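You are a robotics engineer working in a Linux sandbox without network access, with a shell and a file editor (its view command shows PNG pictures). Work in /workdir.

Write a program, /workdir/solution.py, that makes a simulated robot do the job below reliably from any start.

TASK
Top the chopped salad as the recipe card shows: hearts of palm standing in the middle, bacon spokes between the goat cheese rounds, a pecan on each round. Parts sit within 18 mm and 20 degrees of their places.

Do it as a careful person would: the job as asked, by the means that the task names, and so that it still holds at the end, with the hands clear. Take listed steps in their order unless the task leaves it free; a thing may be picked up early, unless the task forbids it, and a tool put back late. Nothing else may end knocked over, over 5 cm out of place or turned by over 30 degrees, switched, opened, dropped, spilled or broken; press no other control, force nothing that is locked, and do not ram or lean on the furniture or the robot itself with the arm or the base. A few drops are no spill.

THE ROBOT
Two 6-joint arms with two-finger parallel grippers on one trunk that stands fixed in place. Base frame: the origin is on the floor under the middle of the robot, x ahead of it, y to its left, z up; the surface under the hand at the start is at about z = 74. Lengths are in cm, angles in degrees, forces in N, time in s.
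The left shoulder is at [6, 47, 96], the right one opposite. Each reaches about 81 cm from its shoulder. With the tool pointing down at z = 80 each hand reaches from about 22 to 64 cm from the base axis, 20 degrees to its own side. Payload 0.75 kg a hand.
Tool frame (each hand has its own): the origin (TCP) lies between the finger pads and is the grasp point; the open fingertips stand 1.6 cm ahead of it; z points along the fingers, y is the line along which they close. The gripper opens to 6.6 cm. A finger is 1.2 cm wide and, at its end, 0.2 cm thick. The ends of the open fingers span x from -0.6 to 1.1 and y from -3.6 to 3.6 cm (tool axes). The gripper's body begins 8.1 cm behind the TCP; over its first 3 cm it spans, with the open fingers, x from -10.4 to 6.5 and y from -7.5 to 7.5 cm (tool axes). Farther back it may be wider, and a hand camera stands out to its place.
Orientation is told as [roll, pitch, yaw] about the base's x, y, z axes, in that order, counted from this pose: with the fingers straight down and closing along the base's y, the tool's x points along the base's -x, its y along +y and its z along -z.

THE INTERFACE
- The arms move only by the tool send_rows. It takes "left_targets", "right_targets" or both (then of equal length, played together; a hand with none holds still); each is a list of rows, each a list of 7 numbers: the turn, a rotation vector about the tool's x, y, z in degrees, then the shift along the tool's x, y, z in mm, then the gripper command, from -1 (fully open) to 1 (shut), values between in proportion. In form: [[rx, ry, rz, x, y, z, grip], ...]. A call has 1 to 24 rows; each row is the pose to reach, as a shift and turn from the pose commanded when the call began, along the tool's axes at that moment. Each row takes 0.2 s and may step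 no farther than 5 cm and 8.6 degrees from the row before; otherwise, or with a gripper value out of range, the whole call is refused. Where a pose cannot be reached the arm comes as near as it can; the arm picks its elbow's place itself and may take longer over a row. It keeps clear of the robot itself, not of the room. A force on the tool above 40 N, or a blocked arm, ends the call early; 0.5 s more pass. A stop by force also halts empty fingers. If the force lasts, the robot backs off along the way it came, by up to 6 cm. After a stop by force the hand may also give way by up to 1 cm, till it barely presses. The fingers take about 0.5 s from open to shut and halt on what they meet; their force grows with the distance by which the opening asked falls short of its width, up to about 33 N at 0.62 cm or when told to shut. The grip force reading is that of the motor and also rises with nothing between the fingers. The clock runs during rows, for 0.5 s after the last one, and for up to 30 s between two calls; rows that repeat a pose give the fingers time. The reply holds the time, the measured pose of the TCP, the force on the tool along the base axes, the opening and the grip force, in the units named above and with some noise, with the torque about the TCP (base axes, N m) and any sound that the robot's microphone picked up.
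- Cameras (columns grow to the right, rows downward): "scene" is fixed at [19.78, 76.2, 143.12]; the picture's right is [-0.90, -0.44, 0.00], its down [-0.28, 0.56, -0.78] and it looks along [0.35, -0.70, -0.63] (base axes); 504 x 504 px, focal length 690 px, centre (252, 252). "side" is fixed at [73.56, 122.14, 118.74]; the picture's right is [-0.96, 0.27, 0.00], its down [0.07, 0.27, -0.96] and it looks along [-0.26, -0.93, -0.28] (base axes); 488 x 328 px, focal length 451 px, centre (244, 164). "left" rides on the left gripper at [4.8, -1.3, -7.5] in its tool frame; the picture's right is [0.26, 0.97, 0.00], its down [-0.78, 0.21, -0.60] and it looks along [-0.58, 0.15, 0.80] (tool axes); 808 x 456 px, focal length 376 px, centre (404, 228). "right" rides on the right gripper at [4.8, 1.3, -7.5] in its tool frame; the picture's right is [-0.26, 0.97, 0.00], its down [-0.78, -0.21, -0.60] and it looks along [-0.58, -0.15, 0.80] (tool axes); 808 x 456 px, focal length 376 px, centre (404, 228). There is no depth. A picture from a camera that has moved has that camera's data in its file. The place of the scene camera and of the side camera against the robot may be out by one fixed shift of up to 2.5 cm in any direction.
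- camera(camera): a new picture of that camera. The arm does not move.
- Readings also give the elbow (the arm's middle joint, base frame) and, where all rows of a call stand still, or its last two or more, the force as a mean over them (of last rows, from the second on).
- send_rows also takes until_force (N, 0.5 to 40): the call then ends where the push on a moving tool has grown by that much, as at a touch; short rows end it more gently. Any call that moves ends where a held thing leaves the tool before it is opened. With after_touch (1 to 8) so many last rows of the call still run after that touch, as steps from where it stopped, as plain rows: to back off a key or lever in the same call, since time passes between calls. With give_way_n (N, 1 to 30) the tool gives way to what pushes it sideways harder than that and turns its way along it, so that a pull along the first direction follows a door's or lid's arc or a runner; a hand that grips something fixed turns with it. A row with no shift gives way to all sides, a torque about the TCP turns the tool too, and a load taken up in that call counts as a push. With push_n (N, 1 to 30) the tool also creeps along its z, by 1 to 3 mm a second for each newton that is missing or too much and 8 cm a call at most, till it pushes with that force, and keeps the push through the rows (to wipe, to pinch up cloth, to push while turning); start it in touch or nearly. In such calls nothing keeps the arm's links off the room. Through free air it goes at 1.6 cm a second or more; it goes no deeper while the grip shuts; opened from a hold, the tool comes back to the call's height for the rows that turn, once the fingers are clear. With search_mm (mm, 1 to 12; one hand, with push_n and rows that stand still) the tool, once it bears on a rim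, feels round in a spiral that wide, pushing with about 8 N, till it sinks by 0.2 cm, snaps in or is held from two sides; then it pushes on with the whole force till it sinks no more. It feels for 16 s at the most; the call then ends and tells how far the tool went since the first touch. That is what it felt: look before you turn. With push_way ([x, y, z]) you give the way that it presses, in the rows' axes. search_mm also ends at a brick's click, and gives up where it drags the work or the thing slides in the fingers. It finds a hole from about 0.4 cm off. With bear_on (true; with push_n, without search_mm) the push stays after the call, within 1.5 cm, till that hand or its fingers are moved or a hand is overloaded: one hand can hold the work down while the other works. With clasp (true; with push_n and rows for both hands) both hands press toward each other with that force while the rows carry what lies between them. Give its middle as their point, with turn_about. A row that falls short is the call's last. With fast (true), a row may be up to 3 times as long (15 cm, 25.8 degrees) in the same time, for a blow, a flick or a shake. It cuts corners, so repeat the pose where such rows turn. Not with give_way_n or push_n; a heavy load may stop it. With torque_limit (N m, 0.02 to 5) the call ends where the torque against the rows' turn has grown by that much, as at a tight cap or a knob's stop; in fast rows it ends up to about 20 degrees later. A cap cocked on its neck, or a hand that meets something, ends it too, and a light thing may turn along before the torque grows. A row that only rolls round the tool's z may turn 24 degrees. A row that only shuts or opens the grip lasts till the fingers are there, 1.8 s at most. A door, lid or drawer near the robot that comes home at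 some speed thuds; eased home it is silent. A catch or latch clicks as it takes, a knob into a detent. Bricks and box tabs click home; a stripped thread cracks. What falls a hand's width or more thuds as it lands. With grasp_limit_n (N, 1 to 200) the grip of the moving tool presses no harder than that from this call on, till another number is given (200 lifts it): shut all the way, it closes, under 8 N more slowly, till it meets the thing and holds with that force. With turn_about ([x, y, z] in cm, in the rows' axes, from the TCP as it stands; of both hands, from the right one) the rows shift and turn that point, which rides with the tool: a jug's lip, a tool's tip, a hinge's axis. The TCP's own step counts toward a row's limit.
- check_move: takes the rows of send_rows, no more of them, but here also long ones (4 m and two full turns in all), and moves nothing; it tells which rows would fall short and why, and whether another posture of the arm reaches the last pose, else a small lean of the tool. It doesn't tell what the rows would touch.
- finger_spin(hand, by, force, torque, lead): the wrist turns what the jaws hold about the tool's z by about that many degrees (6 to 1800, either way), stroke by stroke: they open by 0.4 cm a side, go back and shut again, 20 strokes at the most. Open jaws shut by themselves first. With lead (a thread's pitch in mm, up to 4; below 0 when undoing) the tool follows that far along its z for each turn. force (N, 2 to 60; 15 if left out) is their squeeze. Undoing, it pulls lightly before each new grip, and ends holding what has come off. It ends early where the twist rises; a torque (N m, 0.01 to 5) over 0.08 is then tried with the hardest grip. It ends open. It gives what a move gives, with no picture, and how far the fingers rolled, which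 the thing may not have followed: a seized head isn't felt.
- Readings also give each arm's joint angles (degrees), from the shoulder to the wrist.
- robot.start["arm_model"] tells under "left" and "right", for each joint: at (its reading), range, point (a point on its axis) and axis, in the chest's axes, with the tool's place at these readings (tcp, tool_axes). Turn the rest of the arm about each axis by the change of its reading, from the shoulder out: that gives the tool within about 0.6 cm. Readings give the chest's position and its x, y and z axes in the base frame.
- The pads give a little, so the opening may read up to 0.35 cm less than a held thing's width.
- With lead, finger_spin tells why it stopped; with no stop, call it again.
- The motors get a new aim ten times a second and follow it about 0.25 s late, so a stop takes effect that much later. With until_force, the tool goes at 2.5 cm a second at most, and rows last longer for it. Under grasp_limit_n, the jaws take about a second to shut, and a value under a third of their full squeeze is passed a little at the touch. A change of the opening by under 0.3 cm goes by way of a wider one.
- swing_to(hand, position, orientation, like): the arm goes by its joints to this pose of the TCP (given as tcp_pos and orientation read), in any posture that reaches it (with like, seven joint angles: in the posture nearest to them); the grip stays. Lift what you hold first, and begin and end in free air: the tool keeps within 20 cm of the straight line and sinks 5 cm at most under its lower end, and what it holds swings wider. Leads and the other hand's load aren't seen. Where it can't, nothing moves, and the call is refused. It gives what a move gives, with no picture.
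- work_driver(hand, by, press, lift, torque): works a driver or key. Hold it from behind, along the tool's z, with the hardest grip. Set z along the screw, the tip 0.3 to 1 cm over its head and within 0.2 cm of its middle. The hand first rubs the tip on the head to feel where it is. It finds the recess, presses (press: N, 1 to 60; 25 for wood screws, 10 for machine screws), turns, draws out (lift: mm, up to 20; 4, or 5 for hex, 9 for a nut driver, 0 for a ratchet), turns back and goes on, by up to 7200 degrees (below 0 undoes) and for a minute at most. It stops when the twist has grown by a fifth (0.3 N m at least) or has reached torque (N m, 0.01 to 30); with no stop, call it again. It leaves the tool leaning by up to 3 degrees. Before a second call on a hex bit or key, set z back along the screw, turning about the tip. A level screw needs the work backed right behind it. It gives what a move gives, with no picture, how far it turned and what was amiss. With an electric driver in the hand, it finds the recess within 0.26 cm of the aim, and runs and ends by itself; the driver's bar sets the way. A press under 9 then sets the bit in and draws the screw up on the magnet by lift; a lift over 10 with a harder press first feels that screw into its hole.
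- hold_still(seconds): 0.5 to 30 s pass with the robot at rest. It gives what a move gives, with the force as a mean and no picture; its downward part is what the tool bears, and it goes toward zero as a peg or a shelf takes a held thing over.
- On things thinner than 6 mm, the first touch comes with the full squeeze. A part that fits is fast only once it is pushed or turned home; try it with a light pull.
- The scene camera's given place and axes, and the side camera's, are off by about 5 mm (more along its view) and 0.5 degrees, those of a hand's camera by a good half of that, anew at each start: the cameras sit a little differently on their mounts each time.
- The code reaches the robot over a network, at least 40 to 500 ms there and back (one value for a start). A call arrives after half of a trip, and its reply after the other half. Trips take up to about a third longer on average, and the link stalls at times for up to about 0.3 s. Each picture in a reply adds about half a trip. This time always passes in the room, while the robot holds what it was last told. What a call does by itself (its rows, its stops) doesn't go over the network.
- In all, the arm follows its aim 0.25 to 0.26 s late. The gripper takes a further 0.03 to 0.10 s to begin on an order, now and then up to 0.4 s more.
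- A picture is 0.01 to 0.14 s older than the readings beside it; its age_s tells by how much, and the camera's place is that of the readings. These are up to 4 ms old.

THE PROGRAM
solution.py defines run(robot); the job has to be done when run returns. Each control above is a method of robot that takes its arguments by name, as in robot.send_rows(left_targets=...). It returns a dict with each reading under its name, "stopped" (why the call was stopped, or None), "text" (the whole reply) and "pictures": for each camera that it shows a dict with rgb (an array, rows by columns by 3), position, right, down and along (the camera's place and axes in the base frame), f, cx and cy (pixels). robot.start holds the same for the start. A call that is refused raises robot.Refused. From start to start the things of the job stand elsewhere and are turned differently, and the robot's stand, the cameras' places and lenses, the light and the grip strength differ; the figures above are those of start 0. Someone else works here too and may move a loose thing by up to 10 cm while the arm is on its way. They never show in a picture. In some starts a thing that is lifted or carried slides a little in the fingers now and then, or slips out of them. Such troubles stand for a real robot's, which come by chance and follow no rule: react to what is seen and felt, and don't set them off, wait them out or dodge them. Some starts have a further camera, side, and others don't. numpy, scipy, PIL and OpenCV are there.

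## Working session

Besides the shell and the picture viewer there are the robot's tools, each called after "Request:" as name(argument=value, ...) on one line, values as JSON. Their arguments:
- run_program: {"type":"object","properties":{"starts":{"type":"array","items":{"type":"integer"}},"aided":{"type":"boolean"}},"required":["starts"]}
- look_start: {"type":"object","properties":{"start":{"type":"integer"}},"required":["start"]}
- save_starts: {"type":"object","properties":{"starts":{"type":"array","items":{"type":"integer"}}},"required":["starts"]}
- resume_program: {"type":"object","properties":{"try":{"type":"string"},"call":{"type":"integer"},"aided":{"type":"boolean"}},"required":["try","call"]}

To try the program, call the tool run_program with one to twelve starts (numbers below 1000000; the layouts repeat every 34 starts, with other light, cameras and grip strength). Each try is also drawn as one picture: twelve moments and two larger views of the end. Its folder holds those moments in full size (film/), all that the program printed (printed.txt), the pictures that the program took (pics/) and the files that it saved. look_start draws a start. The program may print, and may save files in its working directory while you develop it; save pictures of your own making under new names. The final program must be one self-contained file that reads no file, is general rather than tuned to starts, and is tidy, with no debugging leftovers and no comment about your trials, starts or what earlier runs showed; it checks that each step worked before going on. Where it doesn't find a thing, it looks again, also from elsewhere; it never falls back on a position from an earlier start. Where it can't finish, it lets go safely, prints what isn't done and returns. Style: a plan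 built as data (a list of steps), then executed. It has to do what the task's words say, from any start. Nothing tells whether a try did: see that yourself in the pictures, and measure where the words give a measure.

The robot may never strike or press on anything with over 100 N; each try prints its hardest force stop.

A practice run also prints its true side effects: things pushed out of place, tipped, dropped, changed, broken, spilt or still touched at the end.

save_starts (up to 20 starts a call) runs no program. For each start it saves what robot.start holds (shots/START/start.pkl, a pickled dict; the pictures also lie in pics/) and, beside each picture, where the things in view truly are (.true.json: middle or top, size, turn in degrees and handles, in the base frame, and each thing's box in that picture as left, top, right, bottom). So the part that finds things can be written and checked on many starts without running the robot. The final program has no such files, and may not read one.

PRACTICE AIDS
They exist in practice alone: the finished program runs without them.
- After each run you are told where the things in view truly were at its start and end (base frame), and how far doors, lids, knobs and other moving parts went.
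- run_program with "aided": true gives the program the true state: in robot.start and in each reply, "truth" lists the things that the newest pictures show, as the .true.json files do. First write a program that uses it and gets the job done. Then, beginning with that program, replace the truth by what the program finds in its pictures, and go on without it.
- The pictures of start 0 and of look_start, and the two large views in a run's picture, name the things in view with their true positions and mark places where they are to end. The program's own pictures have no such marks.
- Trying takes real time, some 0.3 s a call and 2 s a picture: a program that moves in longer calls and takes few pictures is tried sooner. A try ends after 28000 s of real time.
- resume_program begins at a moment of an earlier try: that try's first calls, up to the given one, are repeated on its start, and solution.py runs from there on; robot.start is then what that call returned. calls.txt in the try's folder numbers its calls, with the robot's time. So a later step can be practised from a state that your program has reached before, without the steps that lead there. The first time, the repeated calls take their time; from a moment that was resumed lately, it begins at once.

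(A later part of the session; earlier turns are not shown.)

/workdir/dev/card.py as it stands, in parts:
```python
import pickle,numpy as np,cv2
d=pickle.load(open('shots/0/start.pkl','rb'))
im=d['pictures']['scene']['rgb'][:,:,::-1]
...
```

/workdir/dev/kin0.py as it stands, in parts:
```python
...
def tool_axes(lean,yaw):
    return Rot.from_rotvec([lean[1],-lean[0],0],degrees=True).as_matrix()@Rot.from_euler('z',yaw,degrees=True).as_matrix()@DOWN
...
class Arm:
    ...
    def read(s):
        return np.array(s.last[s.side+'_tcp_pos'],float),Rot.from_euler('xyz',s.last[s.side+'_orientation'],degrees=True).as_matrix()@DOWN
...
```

Request:
run_program(starts=[3,8,14,30], aided=true)

```text
start 3: the program ran to its end; ended at 163 s after 98 calls; force stops 0; side effects: none; picture: runs/008_start3/film.png
truly, at the start (base frame, cm): salad plate middle [58.5, 5.3, 75.4], turned -90.0 degrees; heart of palm piece middle [41.9, 34.4, 76.3], turned 92.0 degrees; heart of palm piece middle [59.6, 31.8, 75.3], turned 29.0 degrees; heart of palm piece middle [33.0, 44.3, 75.2], turned 68.0 degrees; bacon strip middle [58.7, -14.9, 75.5], turned 127.0 degrees; bacon strip middle [68.3, -13.2, 74.5], turned -93.0 degrees; bacon strip middle [55.9, -42.6, 74.5], turned 102.0 degrees; goat cheese round middle [49.6, 45.4, 75.4], turned 9.0 degrees; goat cheese round middle [48.6, 36.6, 75.8], turned 45.0 degrees; goat cheese round middle [44.4, 26.1, 75.8], turned 120.0 degrees; candied pecan middle [46.3, -16.3, 75.5], turned 7.0 degrees; candied pecan middle [46.3, -23.5, 75.5], turned -5.0 degrees; candied pecan middle [47.9, -31.0, 75.5], turned 30.0 degrees; white prep board middle [51.0, -23.5, 74.5], turned -90.0 degrees; maple prep board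 middle [41.8, 34.5, 74.5], turned -107.0 degrees
truly, at the end (base frame, cm): salad plate middle [58.5, 5.3, 75.4], turned -90.0 degrees; heart of palm piece middle [41.9, 34.4, 76.3], turned 92.0 degrees; heart of palm piece middle [59.6, 31.8, 75.3], turned 29.0 degrees; heart of palm piece middle [33.0, 44.3, 75.2], turned 68.0 degrees; bacon strip middle [58.7, -14.9, 75.5], turned 127.0 degrees; bacon strip middle [68.3, -13.2, 74.5], turned -93.0 degrees; bacon strip middle [55.9, -42.6, 74.5], turned 102.0 degrees; goat cheese round middle [49.6, 45.4, 75.4], turned 9.0 degrees; goat cheese round middle [48.6, 36.6, 75.8], turned 45.0 degrees; goat cheese round middle [44.4, 26.1, 75.8], turned 120.0 degrees; candied pecan middle [46.3, -16.3, 75.5], turned 7.0 degrees; candied pecan middle [46.3, -23.5, 75.5], turned -5.0 degrees; candied pecan middle [47.9, -31.0, 75.5], turned 30.0 degrees; maple prep board middle [41.8, 34.5, 74.5], turned -107.0 degrees; white prep board middle [51.0, -23.5, 74.5], turned -90.0 degrees

start 8: the program ran to its end; ended at 168 s after 92 calls; force stops 0; side effects: none; picture: runs/008_start8/film.png
truly, at the start (base frame, cm): salad plate middle [54.1, 1.0, 75.4], turned -2.0 degrees; heart of palm piece middle [70.8, 21.8, 75.3], turned 49.0 degrees; heart of palm piece middle [75.3, 25.5, 75.3], turned 86.0 degrees; heart of palm piece middle [62.1, 28.2, 75.2], turned -72.0 degrees; bacon strip middle [28.1, -17.9, 74.5], turned -158.0 degrees; bacon strip middle [40.2, -48.7, 74.5], turned -124.0 degrees; bacon strip middle [67.7, -18.6, 74.5], turned -57.0 degrees; goat cheese round middle [49.3, 41.2, 75.8], turned -166.0 degrees; goat cheese round middle [52.2, 32.5, 75.8], turned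 15.0 degrees; goat cheese round middle [54.6, 25.7, 75.8], turned 23.0 degrees; candied pecan middle [46.7, -16.6, 75.3], turned -113.0 degrees; candied pecan middle [46.5, -26.2, 75.5], turned -108.0 degrees; candied pecan middle [46.3, -35.7, 75.5], turned 3.0 degrees; white prep board middle [51.0, -28.5, 74.5], turned -90.0 degrees; maple prep board middle [48.4, 31.1, 74.5], turned -70.0 degrees
truly, at the end (base frame, cm): salad plate middle [54.1, 1.0, 75.4], turned -2.0 degrees; heart of palm piece middle [70.8, 21.8, 75.3], turned 49.0 degrees; heart of palm piece middle [75.3, 25.5, 75.3], turned 86.0 degrees; heart of palm piece middle [62.1, 28.2, 75.2], turned -72.0 degrees; bacon strip middle [28.1, -17.9, 74.5], turned -158.0 degrees; bacon strip middle [40.2, -48.7, 74.5], turned -124.0 degrees; bacon strip middle [67.7, -18.6, 74.5], turned -57.0 degrees; goat cheese round middle [49.3, 41.2, 75.8], turned -166.0 degrees; goat cheese round middle [52.2, 32.5, 75.8], turned 15.0 degrees; goat cheese round middle [54.6, 25.7, 75.8], turned 23.0 degrees; candied pecan middle [46.7, -16.6, 75.3], turned -113.0 degrees; candied pecan middle [46.5, -26.2, 75.5], turned -108.0 degrees; candied pecan middle [46.3, -35.7, 75.5], turned 3.0 degrees; maple prep board middle [48.4, 31.1, 74.5], turned -70.0 degrees; white prep board middle [51.0, -28.5, 74.5], turned -90.0 degrees

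start 14: the program ran to its end; ended at 145 s after 94 calls; force stops 0; side effects: none; picture: runs/008_start14/film.png
truly, at the start (base frame, cm): salad plate middle [54.5, 5.0, 75.4], turned -90.0 degrees; heart of palm piece middle [39.6, 25.0, 75.3], turned 6.0 degrees; heart of palm piece middle [31.3, 10.1, 75.3], turned -6.0 degrees; heart of palm piece middle [70.1, 40.0, 75.3], turned 48.0 degrees; bacon strip middle [66.9, -24.2, 75.5], turned -35.0 degrees; bacon strip middle [62.5, -15.5, 75.5], turned -1.0 degrees; bacon strip middle [60.1, -26.5, 75.5], turned 99.0 degrees; goat cheese round middle [55.0, 40.7, 75.8], turned 7.0 degrees; goat cheese round middle [54.0, 28.7, 75.8], turned 48.0 degrees; goat cheese round middle [53.0, 21.6, 75.7], turned -78.0 degrees; candied pecan middle [53.3, -14.6, 75.1], turned -150.0 degrees; candied pecan middle [53.3, -21.3, 75.5], turned 144.0 degrees; candied pecan middle [57.3, -33.5, 75.5], turned 20.0 degrees; white prep board middle [59.6, -25.2, 74.5], turned -73.0 degrees; maple prep board middle [51.0, 33.5, 74.5], turned -90.0 degrees
truly, at the end (base frame, cm): salad plate middle [54.5, 5.0, 75.4], turned -90.0 degrees; heart of palm piece middle [39.6, 25.0, 75.3], turned 6.0 degrees; heart of palm piece middle [31.3, 10.1, 75.3], turned -6.0 degrees; heart of palm piece middle [70.1, 40.0, 75.3], turned 48.0 degrees; bacon strip middle [66.9, -24.2, 75.5], turned -35.0 degrees; bacon strip middle [62.5, -15.5, 75.5], turned -1.0 degrees; bacon strip middle [60.1, -26.5, 75.5], turned 99.0 degrees; goat cheese round middle [55.0, 40.7, 75.8], turned 7.0 degrees; goat cheese round middle [54.0, 28.7, 75.8], turned 48.0 degrees; goat cheese round middle [53.0, 21.6, 75.7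], turned -78.0 degrees; candied pecan middle [53.3, -14.6, 75.1], turned -150.0 degrees; candied pecan middle [53.3, -21.3, 75.5], turned 144.0 degrees; candied pecan middle [57.3, -33.5, 75.5], turned 20.0 degrees; maple prep board middle [51.0, 33.5, 74.5], turned -90.0 degrees; white prep board middle [59.6, -25.2, 74.5], turned -73.0 degrees

start 30: the program ran to its end; ended at 172 s after 98 calls; force stops 0; side effects: none; picture: runs/008_start30/film.png
truly, at the start (base frame, cm): salad plate middle [55.7, 5.5, 75.4], turned -88.0 degrees; heart of palm piece middle [26.2, 43.0, 75.2], turned -93.0 degrees; heart of palm piece middle [63.5, 37.5, 75.3], turned -116.0 degrees; heart of palm piece middle [28.8, 23.4, 75.2], turned -75.0 degrees; bacon strip middle [69.7, -22.1, 74.5], turned 66.0 degrees; bacon strip middle [30.3, -8.5, 74.5], turned 77.0 degrees; bacon strip middle [29.4, -19.7, 74.5], turned 110.0 degrees; goat cheese round middle [41.9, 44.7, 75.8], turned -11.0 degrees; goat cheese round middle [43.2, 34.2, 75.8], turned 3.0 degrees; goat cheese round middle [44.9, 27.9, 75.8], turned 133.0 degrees; candied pecan middle [46.3, -16.3, 75.5], turned 7.0 degrees; candied pecan middle [46.3, -23.5, 75.5], turned -5.0 degrees; candied pecan middle [46.3, -30.7, 75.5], turned 3.0 degrees; maple prep board middle [39.2, 33.7, 74.5], turned -82.0 degrees; white prep board middle [51.0, -23.5, 74.5], turned -90.0 degrees
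truly, at the end (base frame, cm): salad plate middle [55.7, 5.5, 75.4], turned -88.0 degrees; heart of palm piece middle [26.2, 43.0, 75.2], turned -93.0 degrees; heart of palm piece middle [63.5, 37.5, 75.3], turned -116.0 degrees; heart of palm piece middle [28.8, 23.4, 75.2], turned -75.0 degrees; bacon strip middle [69.7, -22.1, 74.5], turned 66.0 degrees; bacon strip middle [30.3, -8.5, 74.5], turned 77.0 degrees; bacon strip middle [29.4, -19.7, 74.5], turned 110.0 degrees; goat cheese round middle [41.9, 44.7, 75.8], turned -11.0 degrees; goat cheese round middle [43.2, 34.2, 75.8], turned 3.0 degrees; goat cheese round middle [44.9, 27.9, 75.8], turned 133.0 degrees; candied pecan middle [46.3, -16.3, 75.5], turned 7.0 degrees; candied pecan middle [46.3, -23.5, 75.5], turned -5.0 degrees; candied pecan middle [46.3, -30.7, 75.5], turned 3.0 degrees; maple prep board middle [39.2, 33.7, 74.5], turned -82.0 degrees; white prep board middle [51.0, -23.5, 74.5], turned -90.0 degrees
STOP right None [51.5  8.8 91.4] [51.2   8.81 88.91] clock: 156.6
left_tcp_pos: [28.39, 38.09, 98.84]
left_orientation: [0.2, 0.6, -0.2]
left_contact_force: [-0.1, -0.7, -0.1]
left_moment: [0.01, -0.02, 0.02]
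left_width: 6.62
left_finger_force: 0.1
left_joint angles: [21.6, -20.1, 0.0, 124.4, 0.1, 76.4, 21.4]
left_elbow: [1.53, 48.47, 126.61]
right_tc
```

```bash
cd /workdir; ls runs runs/*start3; df -h . | tail -1
```

```text
runs:
002_start1
004_start0
005_start0
006_start25
007_start24
008_start14
008_start3
008_start30
008_start8

runs/008_start3:
calls.txt
film
film.png
log.pkl
pics
printed.txt
solution.py
/dev/vda        252G  1.9G   80G   3% /
```

```bash
cd /workdir; cat > dev/m2.py <<'E'
import sys,pickle,numpy as np,cv2
L=pickle.load(open(sys.argv[1],'rb')); idx=eval(sys.argv[2]); ims=[]
for i in idx:
    e=L[i]; im=cv2.resize(e['pic']['rgb'][:,:,::-1],(485,274),interpolation=cv2.INTER_AREA)
    cv2.putText(im,f"{i} {e['q'].round().astype(int).tolist()}",(5,15),0,.45,(0,0,255),1); ims.append(im)
while len(ims)%4: ims.append(ims[0]*0)
cv2.imwrite('dev/m1.png',np.vstack([np.hstack(ims[i:i+4]) for i in range(0,len(ims),4)]))
print(L[2]['truth'][:2])
E
python3 dev/m2.py runs/008_start3/log.pkl "[1,2,4,5,6,8,10,13,14,16,21,22,24,26,28,34]"
```

```text
[{'name': 'salad plate', 'centre': [58.5, 5.3, 75.4], 'size': [27.0, 26.6, 2.8], 'yaw': -90.0, 'tilt': 0, 'foot_top_z': [74.0, 76.8]}, {'name': 'heart of palm piece', 'centre': [41.9, 34.4, 76.3], 'size': [2.4, 2.4, 2.6], 'yaw': 92.0, 'tilt': 0, 'foot_top_z': [75.0, 77.6]}]
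```

View /workdir/dev/m1.png

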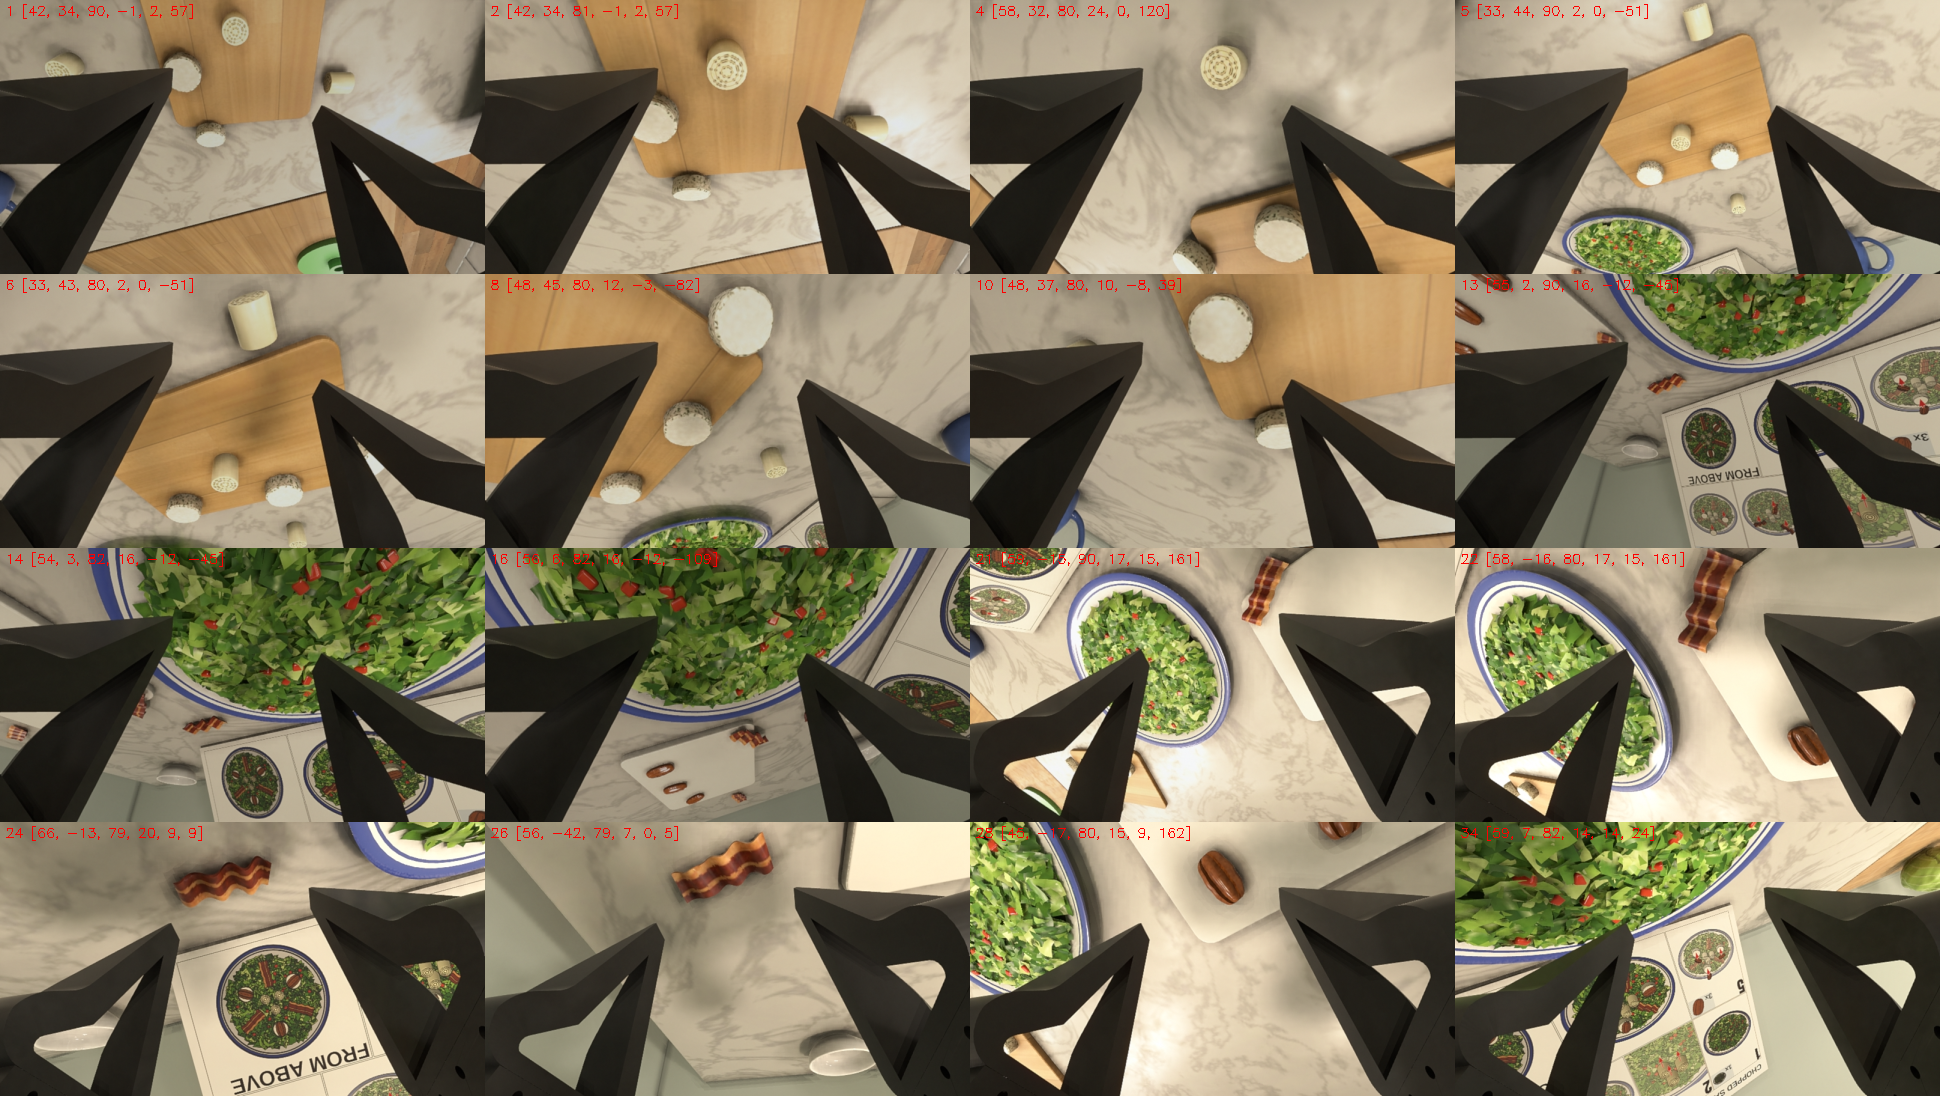

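```bash
cd /workdir; cat > dev/ba.py <<'E'
import sys,pickle,numpy as np,cv2
from scipy.optimize import least_squares
from scipy.sparse import lil_matrix
from scipy.spatial.transform import Rotation as Rot
np.set_printoptions(precision=1,suppress=True,linewidth=200)
L=pickle.load(open(sys.argv[1]+'/log.pkl','rb')); T=L[0]['truth']+L[-1]['truth']
E=[e for e in L if e['cam']!='scene']; k=12.
sift=cv2.SIFT_create(contrastThreshold=.012)
F=[]
for e in E:
    p=e['pic']; c=p['position'][:2]+p['along'][:2]*12; g=(np.arange(600)-300)/k; X,Y=np.meshgrid(g+c[0],g+c[1],indexing='ij')
    P=np.stack([X,Y,X*0+74],-1)-p['position']; z=P@p['along']; z=np.where(z>1,z,1e-3)
    u=(P@p['right']/z*p['f']+p['cx']).astype(np.float32); v=(P@p['down']/z*p['f']+p['cy']).astype(np.float32)
    gr=cv2.cvtColor(p['rgb'],cv2.COLOR_RGB2GRAY)
    o=cv2.remap(cv2.GaussianBlur(gr,(0,0),.8),u,v,1).astype(np.float32); ok=(o>70)&(X>21)&(X<72)&(abs(Y)<54)&(np.linalg.norm(P,axis=2)<45)
    for t in T:
        a=np.radians(t['yaw']); dx,dy=X-t['centre'][0],Y-t['centre'][1]
        if 'plate' in t['name']: ok&=np.hypot(dx,dy)>16
        elif 'card' not in t['name']: ok&=(abs(dx*np.cos(a)+dy*np.sin(a))>t['size'][0]/2+2)|(abs(-dx*np.sin(a)+dy*np.cos(a))>t['size'][1]/2+2)
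    w=cv2.erode(ok.astype(np.uint8),np.ones((7,7))).astype(np.float32)
    m=cv2.GaussianBlur(o*w,(0,0),14)/(cv2.GaussianBlur(w,(0,0),14)+1e-4)
    n=np.clip(128+w*(o/(m+1)-1)*700,0,255).astype(np.uint8)
    kp,de=sift.detectAndCompute(n,cv2.erode(w.astype(np.uint8),np.ones((9,9))))
    if len(kp)<8: F.append(None); continue
    q=np.array([a.pt for a in kp]); W=np.c_[c[0]+(q[:,1]-300)/k,c[1]+(q[:,0]-300)/k,q[:,0]*0+74]
    F.append((W,de))
M=[]
for i in range(len(E)):
  for j in range(i):
    if F[i] is None or F[j] is None: continue
    near=(np.linalg.norm(F[i][0][:,None]-F[j][0][None],axis=2)<6).astype(np.uint8)
    if near.sum()<50: continue
    m=[a[0] for a in cv2.BFMatcher().knnMatch(F[i][1],F[j][1],k=2,mask=near) if len(a)==2 and a[0].distance<.7*a[1].distance and a[0].distance<260]
    if len(m)<12: continue
    a=F[i][0][[x.queryIdx for x in m]]; b=F[j][0][[x.trainIdx for x in m]]
    H,inl=cv2.findHomography(a[:,:2],b[:,:2],cv2.RANSAC,.15)
    if inl is None or inl.sum()<12: continue
    s=np.nonzero(inl.ravel())[0]; s=np.random.default_rng(0).permutation(s)[:40]
    M.append((i,j,a[s],b[s]))
tcp=np.array([e['read'][e['cam']+'_tcp_pos'] for e in E]); C=np.array([e['pic']['position'] for e in E])
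I=np.concatenate([[m[0]]*len(m[2]) for m in M]); J=np.concatenate([[m[1]]*len(m[2]) for m in M]); A=np.vstack([m[2] for m in M]); B=np.vstack([m[3] for m in M])
def hit(x,R,I,A):
    c=tcp[I]+np.einsum('nij,nj->ni',R[I],C[I]-tcp[I])+x[I,3:]; d=np.einsum('nij,nj->ni',R[I],A-C[I])
    return (c+d*((74-c[:,2])/d[:,2])[:,None])[:,:2]
def res(x):
    x=x.reshape(-1,6); R=Rot.from_rotvec(x[:,:3],degrees=True).as_matrix()
    a,b=hit(x,R,I,A),hit(x,R,J,B); sc=np.sqrt(a.var(0).sum()/A[:,:2].var(0).sum())
    return np.r_[(a-b).ravel()/.06/np.repeat((1+(x[I,5]+x[J,5])/2/(C[I,2]-74)),2),(x/[6,6,6,1,1,.4]).ravel()]
S=lil_matrix((len(I)*2+len(E)*6,len(E)*6))
for n,(i,j) in enumerate(zip(I,J)): S[2*n:2*n+2,6*i:6*i+6]=1; S[2*n:2*n+2,6*j:6*j+6]=1
for n in range(len(E)*6): S[len(I)*2+n,n]=1
r=least_squares(res,np.zeros(len(E)*6),jac_sparsity=S,loss='soft_l1',f_scale=2,x_scale='jac',max_nfev=150,tr_options=dict(atol=1e-9,btol=1e-9,maxiter=2000)); x=r.x.reshape(-1,6)
print('rms',np.median(abs(r.fun[:len(I)*2]))*.06)
out=[]
for n,e in enumerate(E):
    cnt=((I==n)|(J==n)).sum()
    if cnt<60: continue
    R=Rot.from_euler('xyz',e['read'][e['cam']+'_orientation'],degrees=True).as_matrix()@np.diag([-1.,1,-1])
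    out.append((e['cam'],e['read'][e['cam']+'_joint angles'],tcp[n],R,x[n],cnt,e['read'][e['cam']+'_elbow'],n+1))
    if len(sys.argv)>2: print(n+1,e['cam'][0],e['q'].round().astype(int),cnt,'rot',x[n,:3],'intool',R.T@x[n,:3],'t',x[n,3:],'tool',R.T@x[n,3:])
pickle.dump(out,open(sys.argv[1]+'/ba.pkl','wb'))
E
time python3 dev/ba.py runs/008_start8 v & python3 dev/ba.py runs/008_start30 v > dev/o30.txt; wait; cat dev/o30.txt
```

```text
rms 0.01699018314722197
5 l [ 62  28  90  15  -7 -15] 77 rot [-0.9  3.2 -0.4] intool [ 1.8  2.9 -0.2] t [ 0.1 -0.1 -0. ] tool [-0.2 -0.1  0.1]
11 l [55 26 90 20 -7  1] 68 rot [-0.6  2.6 -0. ] intool [ 0.5  2.6 -0.5] t [0.1 0.3 0.1] tool [-0.1  0.3 -0.1]
17 l [  51    2   90   14  -14 -171] 266 rot [-0.3  1.7  1.6] intool [ 0.3 -1.3 -2. ] t [0.2 0.8 0.2] tool [ 0.4 -0.7 -0.3]
18 l [  51    3   82   14  -14 -171] 113 rot [-0.3  1.7  1.8] intool [ 0.4 -1.2 -2.2] t [0.3 0.9 0.1] tool [ 0.4 -0.7 -0.3]
21 r [ 28 -18  90  -1   2  -5] 325 rot [-2.  -0.2  2.7] intool [ 2.1 -0.3 -2.6] t [ 0.  -0.2  0. ] tool [-0.1 -0.2 -0. ]
22 r [ 27 -17  79  -1   2  -5] 187 rot [-1.9 -0.1  3. ] intool [ 2.  -0.1 -3. ] t [-0.1 -0.2 -0. ] tool [ 0.  -0.2  0. ]
23 r [  40  -49   90   -6   -7 -140] 97 rot [-1.4  1.3  2.6] intool [-0.6 -1.9 -2.5] t [-0.5 -0.3  0.3] tool [-0.6 -0.1 -0.2]
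24 r [  41  -48   79   -6   -7 -140] 80 rot [-1.1  1.4  3. ] intool [-0.4 -1.8 -3. ] t [-0.4 -0.2  0.2] tool [-0.5 -0.1 -0.1]
27 r [ 47 -17  90  17   8  47] 119 rot [-2.8  4.5  0.2] intool [-1.5  5.1 -0.4] t [0.8 0.2 0.1] tool [-0.8 -0.5  0.1]
28 r [ 45 -17  80  17   8  47] 76 rot [-2.6  2.4  0.6] intool [-0.2  3.4 -1. ] t [-0.2  0.3 -0. ] tool [-0.1  0.4 -0. ]
29 r [ 46 -26  90   8   9 127] 215 rot [-2.2  0.5  2.6] intool [-1.9  1.  -2.8] t [-0.2 -0.3 -0.2] tool [0.2 0.3 0.1]
30 r [ 46 -27  80   8   9 127] 157 rot [-2.   0.6  3. ] intool [-1.8  0.6 -3.1] t [-0.3 -0.2 -0.2] tool [-0.   0.4  0.1]
31 r [ 46 -36  90   1   2  -7] 101 rot [0.4 5.7 2.9] intool [ 0.2  5.8 -2.7] t [ 0.2 -0.6 -0.1] tool [-0.3 -0.5  0. ]
32 r [ 45 -35  80   1   2  -7] 96 rot [-0.4  3.8  3.2] intool [ 0.7  3.9 -3.1] t [-0.9 -0.  -0. ] tool [ 0.9 -0.1  0. ]
35 r [ 51   0  90  14  14 -99] 232 rot [-2.7 -0.8  1.7] intool [-0.6 -2.1 -2.4] t [ 0.4 -0.1 -0. ] tool [-0.1  0.4  0.1]
36 r [ 49  -1  82  14  14 -99] 72 rot [-2.5 -0.6  2.2] intool [-0.3 -1.9 -2.8] t [ 0.3 -0.1 -0.1] tool [-0.1  0.3  0.2]
rms 0.018894513642678447
5 l [29 23 90 -2 -5 14] 356 rot [-2.   3.1  0.5] intool [ 1.3  3.5 -0.6] t [-0.2  0.   0.2] tool [ 0.2  0.1 -0.2]
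6 l [29 24 80 -2 -5 14] 129 rot [-1.5  2.7  1.5] intool [ 0.9  2.9 -1.7] t [0.  0.1 0.2] tool [-0.   0.1 -0.2]
7 l [42 45 90  3 -2 96] 96 rot [-4.6  0.8  0.2] intool [-1.2  4.5 -0.4] t [-0.  -0.1  0.1] tool [ 0.1  0.  -0.1]
8 l [42 45 80  3 -2 96] 80 rot [-3.1  1.2  1.3] intool [-1.4  2.9 -1.5] t [ 0.1 -0.2  0.1] tool [ 0.2 -0.1 -0.1]
9 l [ 43  34  90   5   2 -30] 459 rot [-2.7  2.7  0.5] intool [ 3.7  1.1 -0.6] t [-0.1 -0.   0.1] tool [ 0.1 -0.1 -0.1]
10 l [ 43  34  80   5   2 -30] 338 rot [-2.2  2.5  1.4] intool [ 3.   1.2 -1.5] t [-0.1  0.2  0. ] tool [ 0.2  0.1 -0. ]
11 l [  45   28   90   13   -6 -133] 279 rot [-1.9  2.8  0.6] intool [ 0.8 -3.1 -1.2] t [ 0.2  0.2 -0. ] tool [ 0.3 -0.   0.1]
12 l [  44   28   80   13   -6 -133] 298 rot [-1.3  2.5  1.4] intool [ 1.  -2.2 -1.9] t [0.3 0.5 0. ] tool [ 0.5 -0.1  0. ]
13 l [ 59   4  90  15 -13 -42] 129 rot [-1.2  2.6 -0.9] intool [ 2.7  1.1 -0.4] t [-0.   0.4 -0. ] tool [ 0.3  0.3 -0.1]
14 l [ 58   5  82  15 -13 -42] 67 rot [-1.   3.3 -0.1] intool [ 2.9  1.8 -0.9] t [-0.3  0.7  0.5] tool [ 0.4  0.3 -0.7]
15 l [  51    4   90   15  -13 -115] 230 rot [-1.1  3.3 -0.7] intool [ 2.6 -2.5 -0.2] t [0.4 0.5 0.1] tool [ 0.6  0.1 -0.1]
16 l [  50    5   82   15  -13 -115] 71 rot [-0.9  3.1  0.2] intool [ 2.4 -1.9 -1.1] t [0.4 0.7 0. ] tool [ 0.8  0.1 -0.1]
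17 l [ 51   5  90  15 -13 -90] 120 rot [-1.2  3.6 -0.9] intool [ 3.7 -1.3 -0.1] t [0.5 0.6 0.1] tool [ 0.5  0.5 -0.1]
19 l [ 53   5  90  15 -13  71] 539 rot [-1.7  2.9 -0.8] intool [-2.2  2.6 -0.3] t [0.2 0.4 0. ] tool [-0.4 -0.1 -0.1]
20 l [ 52   5  82  15 -13  71] 280 rot [-1.5  2.8 -0. ] intool [-2.   2.2 -1. ] t [0.2 0.5 0. ] tool [-0.5 -0.1 -0.1]
23 r [ 30  -8  90  -2   0 101] 353 rot [-0.3  0.5  0.9] intool [-0.5  0.2 -0.9] t [-0.3 -0.2  0. ] tool [ 0.1  0.3 -0. ]
24 r [ 31  -8  79  -2   0 101] 330 rot [-0.3  0.4  0.8] intool [-0.5  0.2 -0.8] t [-0.3 -0.2 -0. ] tool [0.2 0.3 0. ]
25 r [ 29 -20  90   2   5 -57] 133 rot [0.3 0.4 0.9] intool [ 0.2  0.5 -0.8] t [-0.1 -0.3 -0.1] tool [-0.2 -0.3  0. ]
26 r [ 30 -20  79   2   5 -57] 64 rot [0.2 0.3 0.8] intool [ 0.2  0.4 -0.7] t [-0.1 -0.3 -0. ] tool [-0.2 -0.3  0. ]
27 r [ 46 -16  90  18  16  54] 226 rot [-0.2  0.3  0.8] intool [-0.4  0.3 -0.8] t [-0.2 -0.3 -0.1] tool [ 0.3 -0.  -0.1]
29 r [ 46 -24  90  24  10 -62] 245 rot [-0.2  0.2  0.8] intool [ 0.2  0.2 -0.8] t [-0.1 -0.4 -0.1] tool [-0.2 -0.3  0. ]
30 r [ 45 -25  80  24  10 -62] 160 rot [-0.4  0.   0.7] intool [ 0.2  0.  -0.7] t [-0.1 -0.4 -0.1] tool [-0.3 -0.3  0. ]
31 r [ 46 -31  90  25   8  21] 163 rot [-0.3  0.4  0.7] intool [-0.2  0.4 -0.7] t [-0.1 -0.2 -0.1] tool [ 0.2 -0.2 -0. ]
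32 r [ 44 -32  80  25   8  21] 157 rot [-0.4  0.2  0.6] intool [-0.   0.4 -0.7] t [-0.1 -0.3 -0.1] tool [ 0.2 -0.2  0. ]
33 r [ 53   1  90  14  15 186] 427 rot [-0.7  0.   1.1] intool [-0.3 -0.4 -1.2] t [-0.1 -0.2 -0. ] tool [-0.1  0.2 -0.1]
34 r [ 52   0  82  14  15 186] 321 rot [-0.5 -0.   1.1] intool [-0.2 -0.3 -1.2] t [-0.1 -0.2 -0. ] tool [-0.2  0.2 -0.1]
36 r [58  4 82 14 15 -1] 66 rot [-0.8 -0.4  0.6] intool [ 0.4  0.  -1. ] t [-0.1 -0.1 -0.1] tool [ 0.1 -0.1 -0. ]
37 r [52  9 87 14 15 28] 292 rot [-0.6 -0.   0.8] intool [-0.   0.5 -0.9] t [-0.  -0.2 -0.1] tool [ 0.2 -0.2 -0.1]
38 r [51  8 82 14 15 28] 314 rot [-0.5  0.1  1. ] intool [-0.1  0.5 -1. ] t [ 0.  -0.3 -0.1] tool [ 0.1 -0.3 -0.1]
39 r [56  6 90 14 15 86] 317 rot [-0.7 -0.1  0.6] intool [-0.3  0.4 -0.8] t [-0.1 -0.2 -0.1] tool [ 0.2  0.1 -0.1]
40 r [54  6 82 14 15 86] 269 rot [-0.6  0.   0.8] intool [-0.4  0.2 -0.9] t [-0.1 -0.2 -0.1] tool [ 0.2  0.  -0. ]
real	0m29.234s
user	0m26.421s
sys	0m1.883s
```

```bash
cd /workdir; cat > dev/ba2.py <<'E'
import sys
src=open('dev/ba.py').read(); exec(src[:src.index('def res(x)')])
st=pickle.load(open('shots/0/start.pkl','rb'))['arm_model']
def chain(side,q):
    m=st[side]; R=np.eye(3); t=np.zeros(3); ax=[];pt=[]
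    for j in range(7):
        a=R@np.array(m['axis'][j]); o=R@np.array(m['point'][j])+t; ax.append(a); pt.append(o+[0,0,96])
        Rj=Rot.from_rotvec(a*(q[j]-m['at'][j]),degrees=True).as_matrix(); R=Rj@R; t=Rj@(t-o)+o
    return np.array(ax),np.array(pt)
AX,PT=zip(*[chain(e['cam'],e['read'][e['cam']+'_joint angles']) for e in E]); AX=np.array(AX); PT=np.array(PT)
RT=np.array([Rot.from_euler('xyz',e['read'][e['cam']+'_orientation'],degrees=True).as_matrix()@np.diag([-1.,1,-1]) for e in E])
sd=np.array([e['cam']=='right' for e in E]).astype(int); js=[0,1,3,4,5,6]
LEV=np.cross(AX,tcp[:,None]-PT)*np.pi/180
def model(name,y):
    y=y.reshape(2,-1)[sd]; d=y[:,:6]
    rot=np.einsum('nj,njk->nk',d,AX[:,js])+np.einsum('nij,nj->ni',RT,y[:,6:9])
    t=np.einsum('nij,nj->ni',RT,y[:,9:12])+y[:,12:15]
    if name=='joints': t=t+np.einsum('nj,njk->nk',d,LEV[:,js])
    if name=='both': t=t+np.einsum('nj,njk->nk',y[:,15:21],LEV[:,js])
    if name=='const': rot=d[:,:3]+np.einsum('nij,nj->ni',RT,y[:,6:9])
    return np.c_[rot,t]
pr=np.tile(np.r_[[3]*6,[.4]*3,[.3]*3,[.5]*3,[.5]*6],2)
for name in ('const','tcp','joints','both'):
    def res(y):
        x=model(name,y); R=Rot.from_rotvec(x[:,:3],degrees=True).as_matrix()
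        return np.r_[(hit(x,R,I,A)-hit(x,R,J,B)).ravel()/.5,y/pr]
    r=least_squares(res,np.zeros(42),loss='soft_l1',f_scale=.6)
    e=np.linalg.norm(r.fun[:len(I)*2].reshape(-1,2),axis=1)*.5
    print(name,'median %.3f p90 %.3f'%(np.median(e),np.percentile(e,90)))
    if name in('tcp','both','joints'): print(r.x.reshape(2,-1)[:,:21 if name=='both' else 15])
E
(python3 dev/ba2.py runs/008_start8; python3 dev/ba2.py runs/008_start3) > dev/o1.txt & (python3 dev/ba2.py runs/008_start30; python3 dev/ba2.py runs/008_start14) > dev/o2.txt; wait; cat dev/o1.txt dev/o2.txt
```

```text
const median 0.298 p90 0.558
tcp median 0.154 p90 0.306
[[-1.   0.2  0.2  0.7  0.5  1.9  0.1 -0.2 -0.  -0.2 -0.2 -0.1 -0.1  0.4  0. ]
 [ 3.1 -0.6 -0.6 -2.1  2.7  0.1 -0.5  0.2 -0.   0.  -0.3 -0.1  0.1 -0.4 -0.2]]
joints median 0.043 p90 0.093
[[-0.3  0.  -0.1  0.9  1.   2.   0.  -0.2 -0.  -0.2 -0.3 -0.  -0.   0.   0.1]
 [ 0.4 -0.1  0.5 -1.7  1.2 -2.  -0.1 -0.  -0.   0.   0.   0.   0.  -0.   0. ]]
both median 0.042 p90 0.095
[[-1.   0.4  0.4  1.2  0.1  1.  -0.  -0.2 -0.  -0.3 -0.3 -0.   0.1  0.1  0.1 -0.   0.   0.   0.2  0.1  0. ]
 [ 0.1  0.4  0.4 -1.7  0.8 -2.  -0.1 -0.  -0.   0.   0.   0.  -0.1 -0.1  0.   0.1 -0.1  0.6 -1.4  0.9  0. ]]
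const median 0.147 p90 0.349
tcp median 0.078 p90 0.166
[[-0.1 -0.2 -0.2  0.7  0.7 -2.9  0.1 -0.3  0.  -0.1 -0.1 -0.   0.  -0.2 -0.1]
 [ 2.   0.2  0.2 -3.3 -1.   6.5 -0.4 -0.   0.  -0.1 -0.1 -1.  -0.   0.2 -0.1]]
joints median 0.048 p90 0.103
[[-0.2 -0.   0.1  0.5  0.2 -2.7  0.1 -0.3  0.  -0.1 -0.1 -0.   0.  -0.1  0. ]
 [ 0.8 -0.2  0.3 -2.4 -0.5  5.  -0.1 -0.2  0.  -0.   0.1 -0.9 -0.   0.1 -0.1]]
both median 0.045 p90 0.100
[[ 0.   0.1  0.1  0.5  0.  -2.7  0.1 -0.2  0.  -0.1 -0.1 -0.   0.3 -0.2 -0.  -0.  -0.   0.1  0.5  0.4  0. ]
 [ 0.5 -0.1 -0.1 -2.4 -0.2  5.  -0.1 -0.2  0.  -0.   0.1 -0.9 -0.3  0.2 -0.1  0.5 -0.2  0.2 -2.4 -0.4  0. ]]
const median 0.251 p90 0.649
tcp median 0.092 p90 0.196
[[-3.7 -0.6 -0.6  4.7  2.5 -5.4 -0.1 -0.2  0.1  0.2 -0.1 -0.   0.2  0.3 -0. ]
 [-0.6 -0.1 -0.1  0.5  0.4 -1.6  0.   0.1 -0.  -0.1  0.1  0.1 -0.2 -0.3  0. ]]
joints median 0.058 p90 0.122
[[-1.3 -0.   0.3  3.8  1.1 -2.3  0.1  0.1  0.   0.1 -0.  -0.1  0.2  0.1  0.2]
 [ 0.  -0.   0.2  0.5  0.1 -1.4 -0.1  0.1  0.  -0.1  0.   0.1 -0.2 -0.1  0.1]]
both median 0.051 p90 0.110
[[-1.6 -0.1 -0.1  4.   1.5 -2.8  0.   0.   0.   0.1 -0.  -0.2  0.3  0.1  0.1 -1.  -0.1  0.3  2.8  0.9  0. ]
 [ 0.1 -0.  -0.   0.4  0.4 -1.1 -0.1  0.1 -0.  -0.   0.   0.1 -0.3 -0.1  0.1 -0.2  0.   0.2  0.7 -0.  -0. ]]
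const median 0.207 p90 0.448
tcp median 0.124 p90 0.239
[[-1.3  0.6  0.6  1.3  1.8 -0.3 -0.6 -0.  -0.  -0.1 -0.   1.   0.1  0.5  0.1]
 [ 1.2  0.   0.  -2.3  1.  -2.2  0.5 -0.1 -0.  -0.3  0.3  0.5 -0.1 -0.5 -0.1]]
joints median 0.050 p90 0.099
[[-0.5  0.2  0.   0.7  2.8  1.3 -0.3 -0.  -0.  -0.3  0.1  0.7 -0.  -0.   0.2]
 [ 1.   0.3 -0.4 -2.2  1.2 -2.8  0.4  0.1 -0.  -0.4  0.3  0.4  0.   0.   0. ]]
both median 0.047 p90 0.094
[[ 0.  -0.2 -0.2  0.8  3.3  1.4 -0.3  0.1 -0.  -0.3  0.1  0.6  0.3 -0.1 -0.  -0.1  0.1  0.   0.2  2.9 -0. ]
 [ 0.7  0.2  0.2 -2.1  0.8 -2.9  0.4  0.2 -0.  -0.4  0.3  0.3 -0.3  0.1 -0.1  0.5  0.3 -0.3 -1.9  0.7  0. ]]
```

```bash
cd /workdir; cat > dev/mount.py <<'E'
import pickle,numpy as np,cv2,glob,json
np.set_printoptions(precision=3,suppress=True,linewidth=200)
for c in ('left','right'):
    M=[];T=[]
    for s in range(40):
        d=pickle.load(open(f'shots/{s}/start.pkl','rb')); p=d['pictures'][c]; m=d['arm_model'][c]
        R=np.array(m['tool_axes']).T; t=np.array(m['tcp'])+[0,0,96]
        M.append(np.r_[R.T@(p['position']-t),R.T@p['right'],R.T@p['along'],np.array(m['point'][1]),np.linalg.norm(np.subtract(m['point'][3],m['point'][1])),np.linalg.norm(np.subtract(m['point'][3],m['point'][5])),np.linalg.norm(np.subtract(m['tcp'],m['point'][5]))])
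    M=np.array(M); print(c,M.mean(0),'\n',M.std(0))
    C=M.mean(0)[:3]; r=M.mean(0)[3:6]; al=M.mean(0)[6:9]; dn=np.cross(al,r); acc=0
    for s in range(40):
        d=pickle.load(open(f'shots/{s}/start.pkl','rb')); g=cv2.GaussianBlur(d['pictures'][c]['rgb'].max(2),(0,0),.8)
        k=(g<np.percentile(g,25)+38).astype(np.uint8); k=cv2.morphologyEx(k,cv2.MORPH_OPEN,np.ones((3,3)))
        n,lab,st,_=cv2.connectedComponentsWithStats(k); big=np.isin(lab,[i for i in range(1,n) if st[i,4]>8000]); acc=acc+big
        row=[]
        for sg in (-1,1):
            X=np.array([.9,sg*3.35,1.6])-C; e=np.array([X@r,X@dn])/(X@al)*375.9+[404,228]
            v,u=np.nonzero(big); near=np.hypot(u-e[0],v-e[1])<45; u,v=u[near],v[near]
            i=np.argmax(-v-sg*u*.7); ray=al+r*(u[i]-404)/375.9+dn*(v[i]-228)/375.9
            row+=list((C+ray*(1.6-C[2])/ray[2])[:2])
        T.append(row)
    T=np.array(T); print(np.median(T,0),T.std(0),np.percentile(T[:,3]-T[:,1],[10,50,90]))
    cv2.imwrite(f'dev/fm_{c}.png',(acc>20).astype(np.uint8)*255)
for f in sorted(glob.glob('runs/007_start24/pics/*_left.json'))[2:]: j=json.load(open(f)); print(j['position'],j['along'],j['right'])
E
python3 dev/mount.py
```

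```text
left [ 4.831 -1.262 -7.507  0.256  0.967  0.    -0.577  0.152  0.802  6.    47.     0.    30.585 30.    19.975] 
 [0.065 0.06  0.014 0.001 0.    0.001 0.001 0.001 0.001 0.    0.    0.    0.003 0.005 0.004]
[ 0.849 -3.307  0.792  3.374] [0.207 0.185 0.213 0.153] [6.51  6.708 6.985]
right [  4.83    1.263  -7.483  -0.256   0.967   0.     -0.577  -0.153   0.802   6.    -47.      0.     30.585  30.001  19.975] 
 [0.084 0.091 0.015 0.001 0.    0.001 0.001 0.001 0.001 0.    0.    0.    0.003 0.004 0.004]
[ 0.888 -3.37   0.989  3.331] [0.174 0.21  0.25  0.308] [6.477 6.723 7.121]
[26.31, 28.82, 98.65] [0.9541, 0.1488, 0.26] [-0.0855, 0.967, -0.24]
[26.31, 28.83, 98.62] [0.9541, 0.1475, 0.2606] [-0.0847, 0.9675, -0.2381]
[26.28, 28.83, 98.61] [0.9538, 0.1482, 0.2612] [-0.0844, 0.967, -0.2404]
[26.28, 28.85, 98.59] [0.9539, 0.1481, 0.261] [-0.0845, 0.9671, -0.2397]
[26.27, 28.87, 98.58] [0.9539, 0.1481, 0.2609] [-0.0848, 0.9673, -0.2391]
```

```bash
cd /workdir; cat > dev/surv.py <<'E'
import numpy as np,cv2,itertools
exec(open('dev/kin0.py').read())
fm=cv2.dilate(cv2.imread('dev/fm_left.png',0),np.ones((31,31)))>0; fm[:10]=1; fm[-10:]=1; fm[:,:10]=1; fm[:,-10:]=1
C=np.array([4.83,-1.26,-7.5]); r=np.array([.256,.967,0]); al=np.array([-.577,.152,.802]); M=np.array([r,np.cross(al,r),al])
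X,Y=np.meshgrid(np.arange(23,80,2.),np.arange(-59,60,2.),indexing='ij'); G=np.stack([X,Y,X*0+75],-1)
def cover(q):
    R=tool_axes(q[3:5],q[5]); p=q[:3]-R@TIP; w=p-20*R[:,2]-[6,47,96]
    if not 28<np.linalg.norm(w)<57.5 or np.hypot(*w[:2])<22: return None
    if abs(q[5]-np.degrees(np.arctan2(w[1],w[0])))>160: return None
    d=G-(p+R@C); c=d@R@M.T; z=np.maximum(c[...,2],.1); u=(c[...,0]/z*376+404).astype(int); v=(c[...,1]/z*376+228).astype(int)
    ok=(u>=0)&(u<808)&(v>=0)&(v<456); ok&=~fm[v.clip(0,455),u.clip(0,807)]
    D=np.linalg.norm(d,axis=2); return ok*np.clip((376/z*np.sqrt(-d[...,2]/D)-6)/4,0,1)
cand=[]
for x,y,z,lx,yaw in itertools.product(range(26,60,4),range(6,50,4),(92,97),(-10,0,10,20),range(-150,151,30)):
    az=np.arctan2(y-47,x-6); q=np.array([x,y,z,lx*np.cos(az),lx*np.sin(az),yaw]).round(); c=cover(q)
    if c is not None and (x<=50 or abs(yaw)>=90 or lx>=10): cand.append((q,c+c[:,::-1]))
A=np.array([c for q,c in cand]); sel=[]
def sc(t): return (1-np.exp(-t*.9)).sum((-1,-2))
for n in range(9): sel.append(int(np.argmax(sc(A+A[sel].sum(0)))))
for it in range(3):
    for n in range(9): sel[n]=int(np.argmax(sc(A+A[sel[:n]+sel[n+1:]].sum(0))))
for q in sorted([cand[i][0] for i in sel],key=lambda q:q[5]): print(q.astype(int).tolist())
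t=A[sel].sum(0); print(np.round(t[::3,30::3],1))
E
python3 dev/surv.py
```

```text
[50, 30, 97, -9, 4, -60]
[58, 30, 97, 19, -6, -30]
[58, 18, 97, 17, -10, 0]
[46, 42, 92, -10, 1, 30]
[50, 18, 97, 17, -11, 120]
[38, 34, 97, 19, -8, 120]
[54, 10, 97, 16, -12, 120]
[38, 22, 97, 16, -12, 120]
[58, 38, 97, 20, -3, 150]
[[2.  1.  1.4 1.  2.  1.5 1.2 1.6 1.3 0.6]
 [3.  4.  2.  1.7 3.4 2.1 3.  2.7 1.9 2.5]
 [4.  3.  2.  2.9 3.7 3.4 3.8 3.1 3.6 2.8]
 [4.  2.  3.9 4.  3.8 3.6 4.3 3.9 3.3 2.8]
 [2.  3.  3.  5.  4.  3.8 4.5 3.1 2.8 2.2]
 [2.8 1.6 3.9 4.  5.  5.9 5.6 3.5 2.  1. ]
 [2.6 1.6 2.7 3.9 2.  5.  4.  3.  2.  0.9]
 [1.7 1.8 3.6 2.8 4.  2.  4.  4.  4.  2.5]
 [2.  2.1 1.4 3.4 2.  2.9 3.8 2.7 3.4 1.5]
 [0.5 1.2 1.7 1.9 2.2 1.7 1.7 1.8 1.4 1.2]]
```

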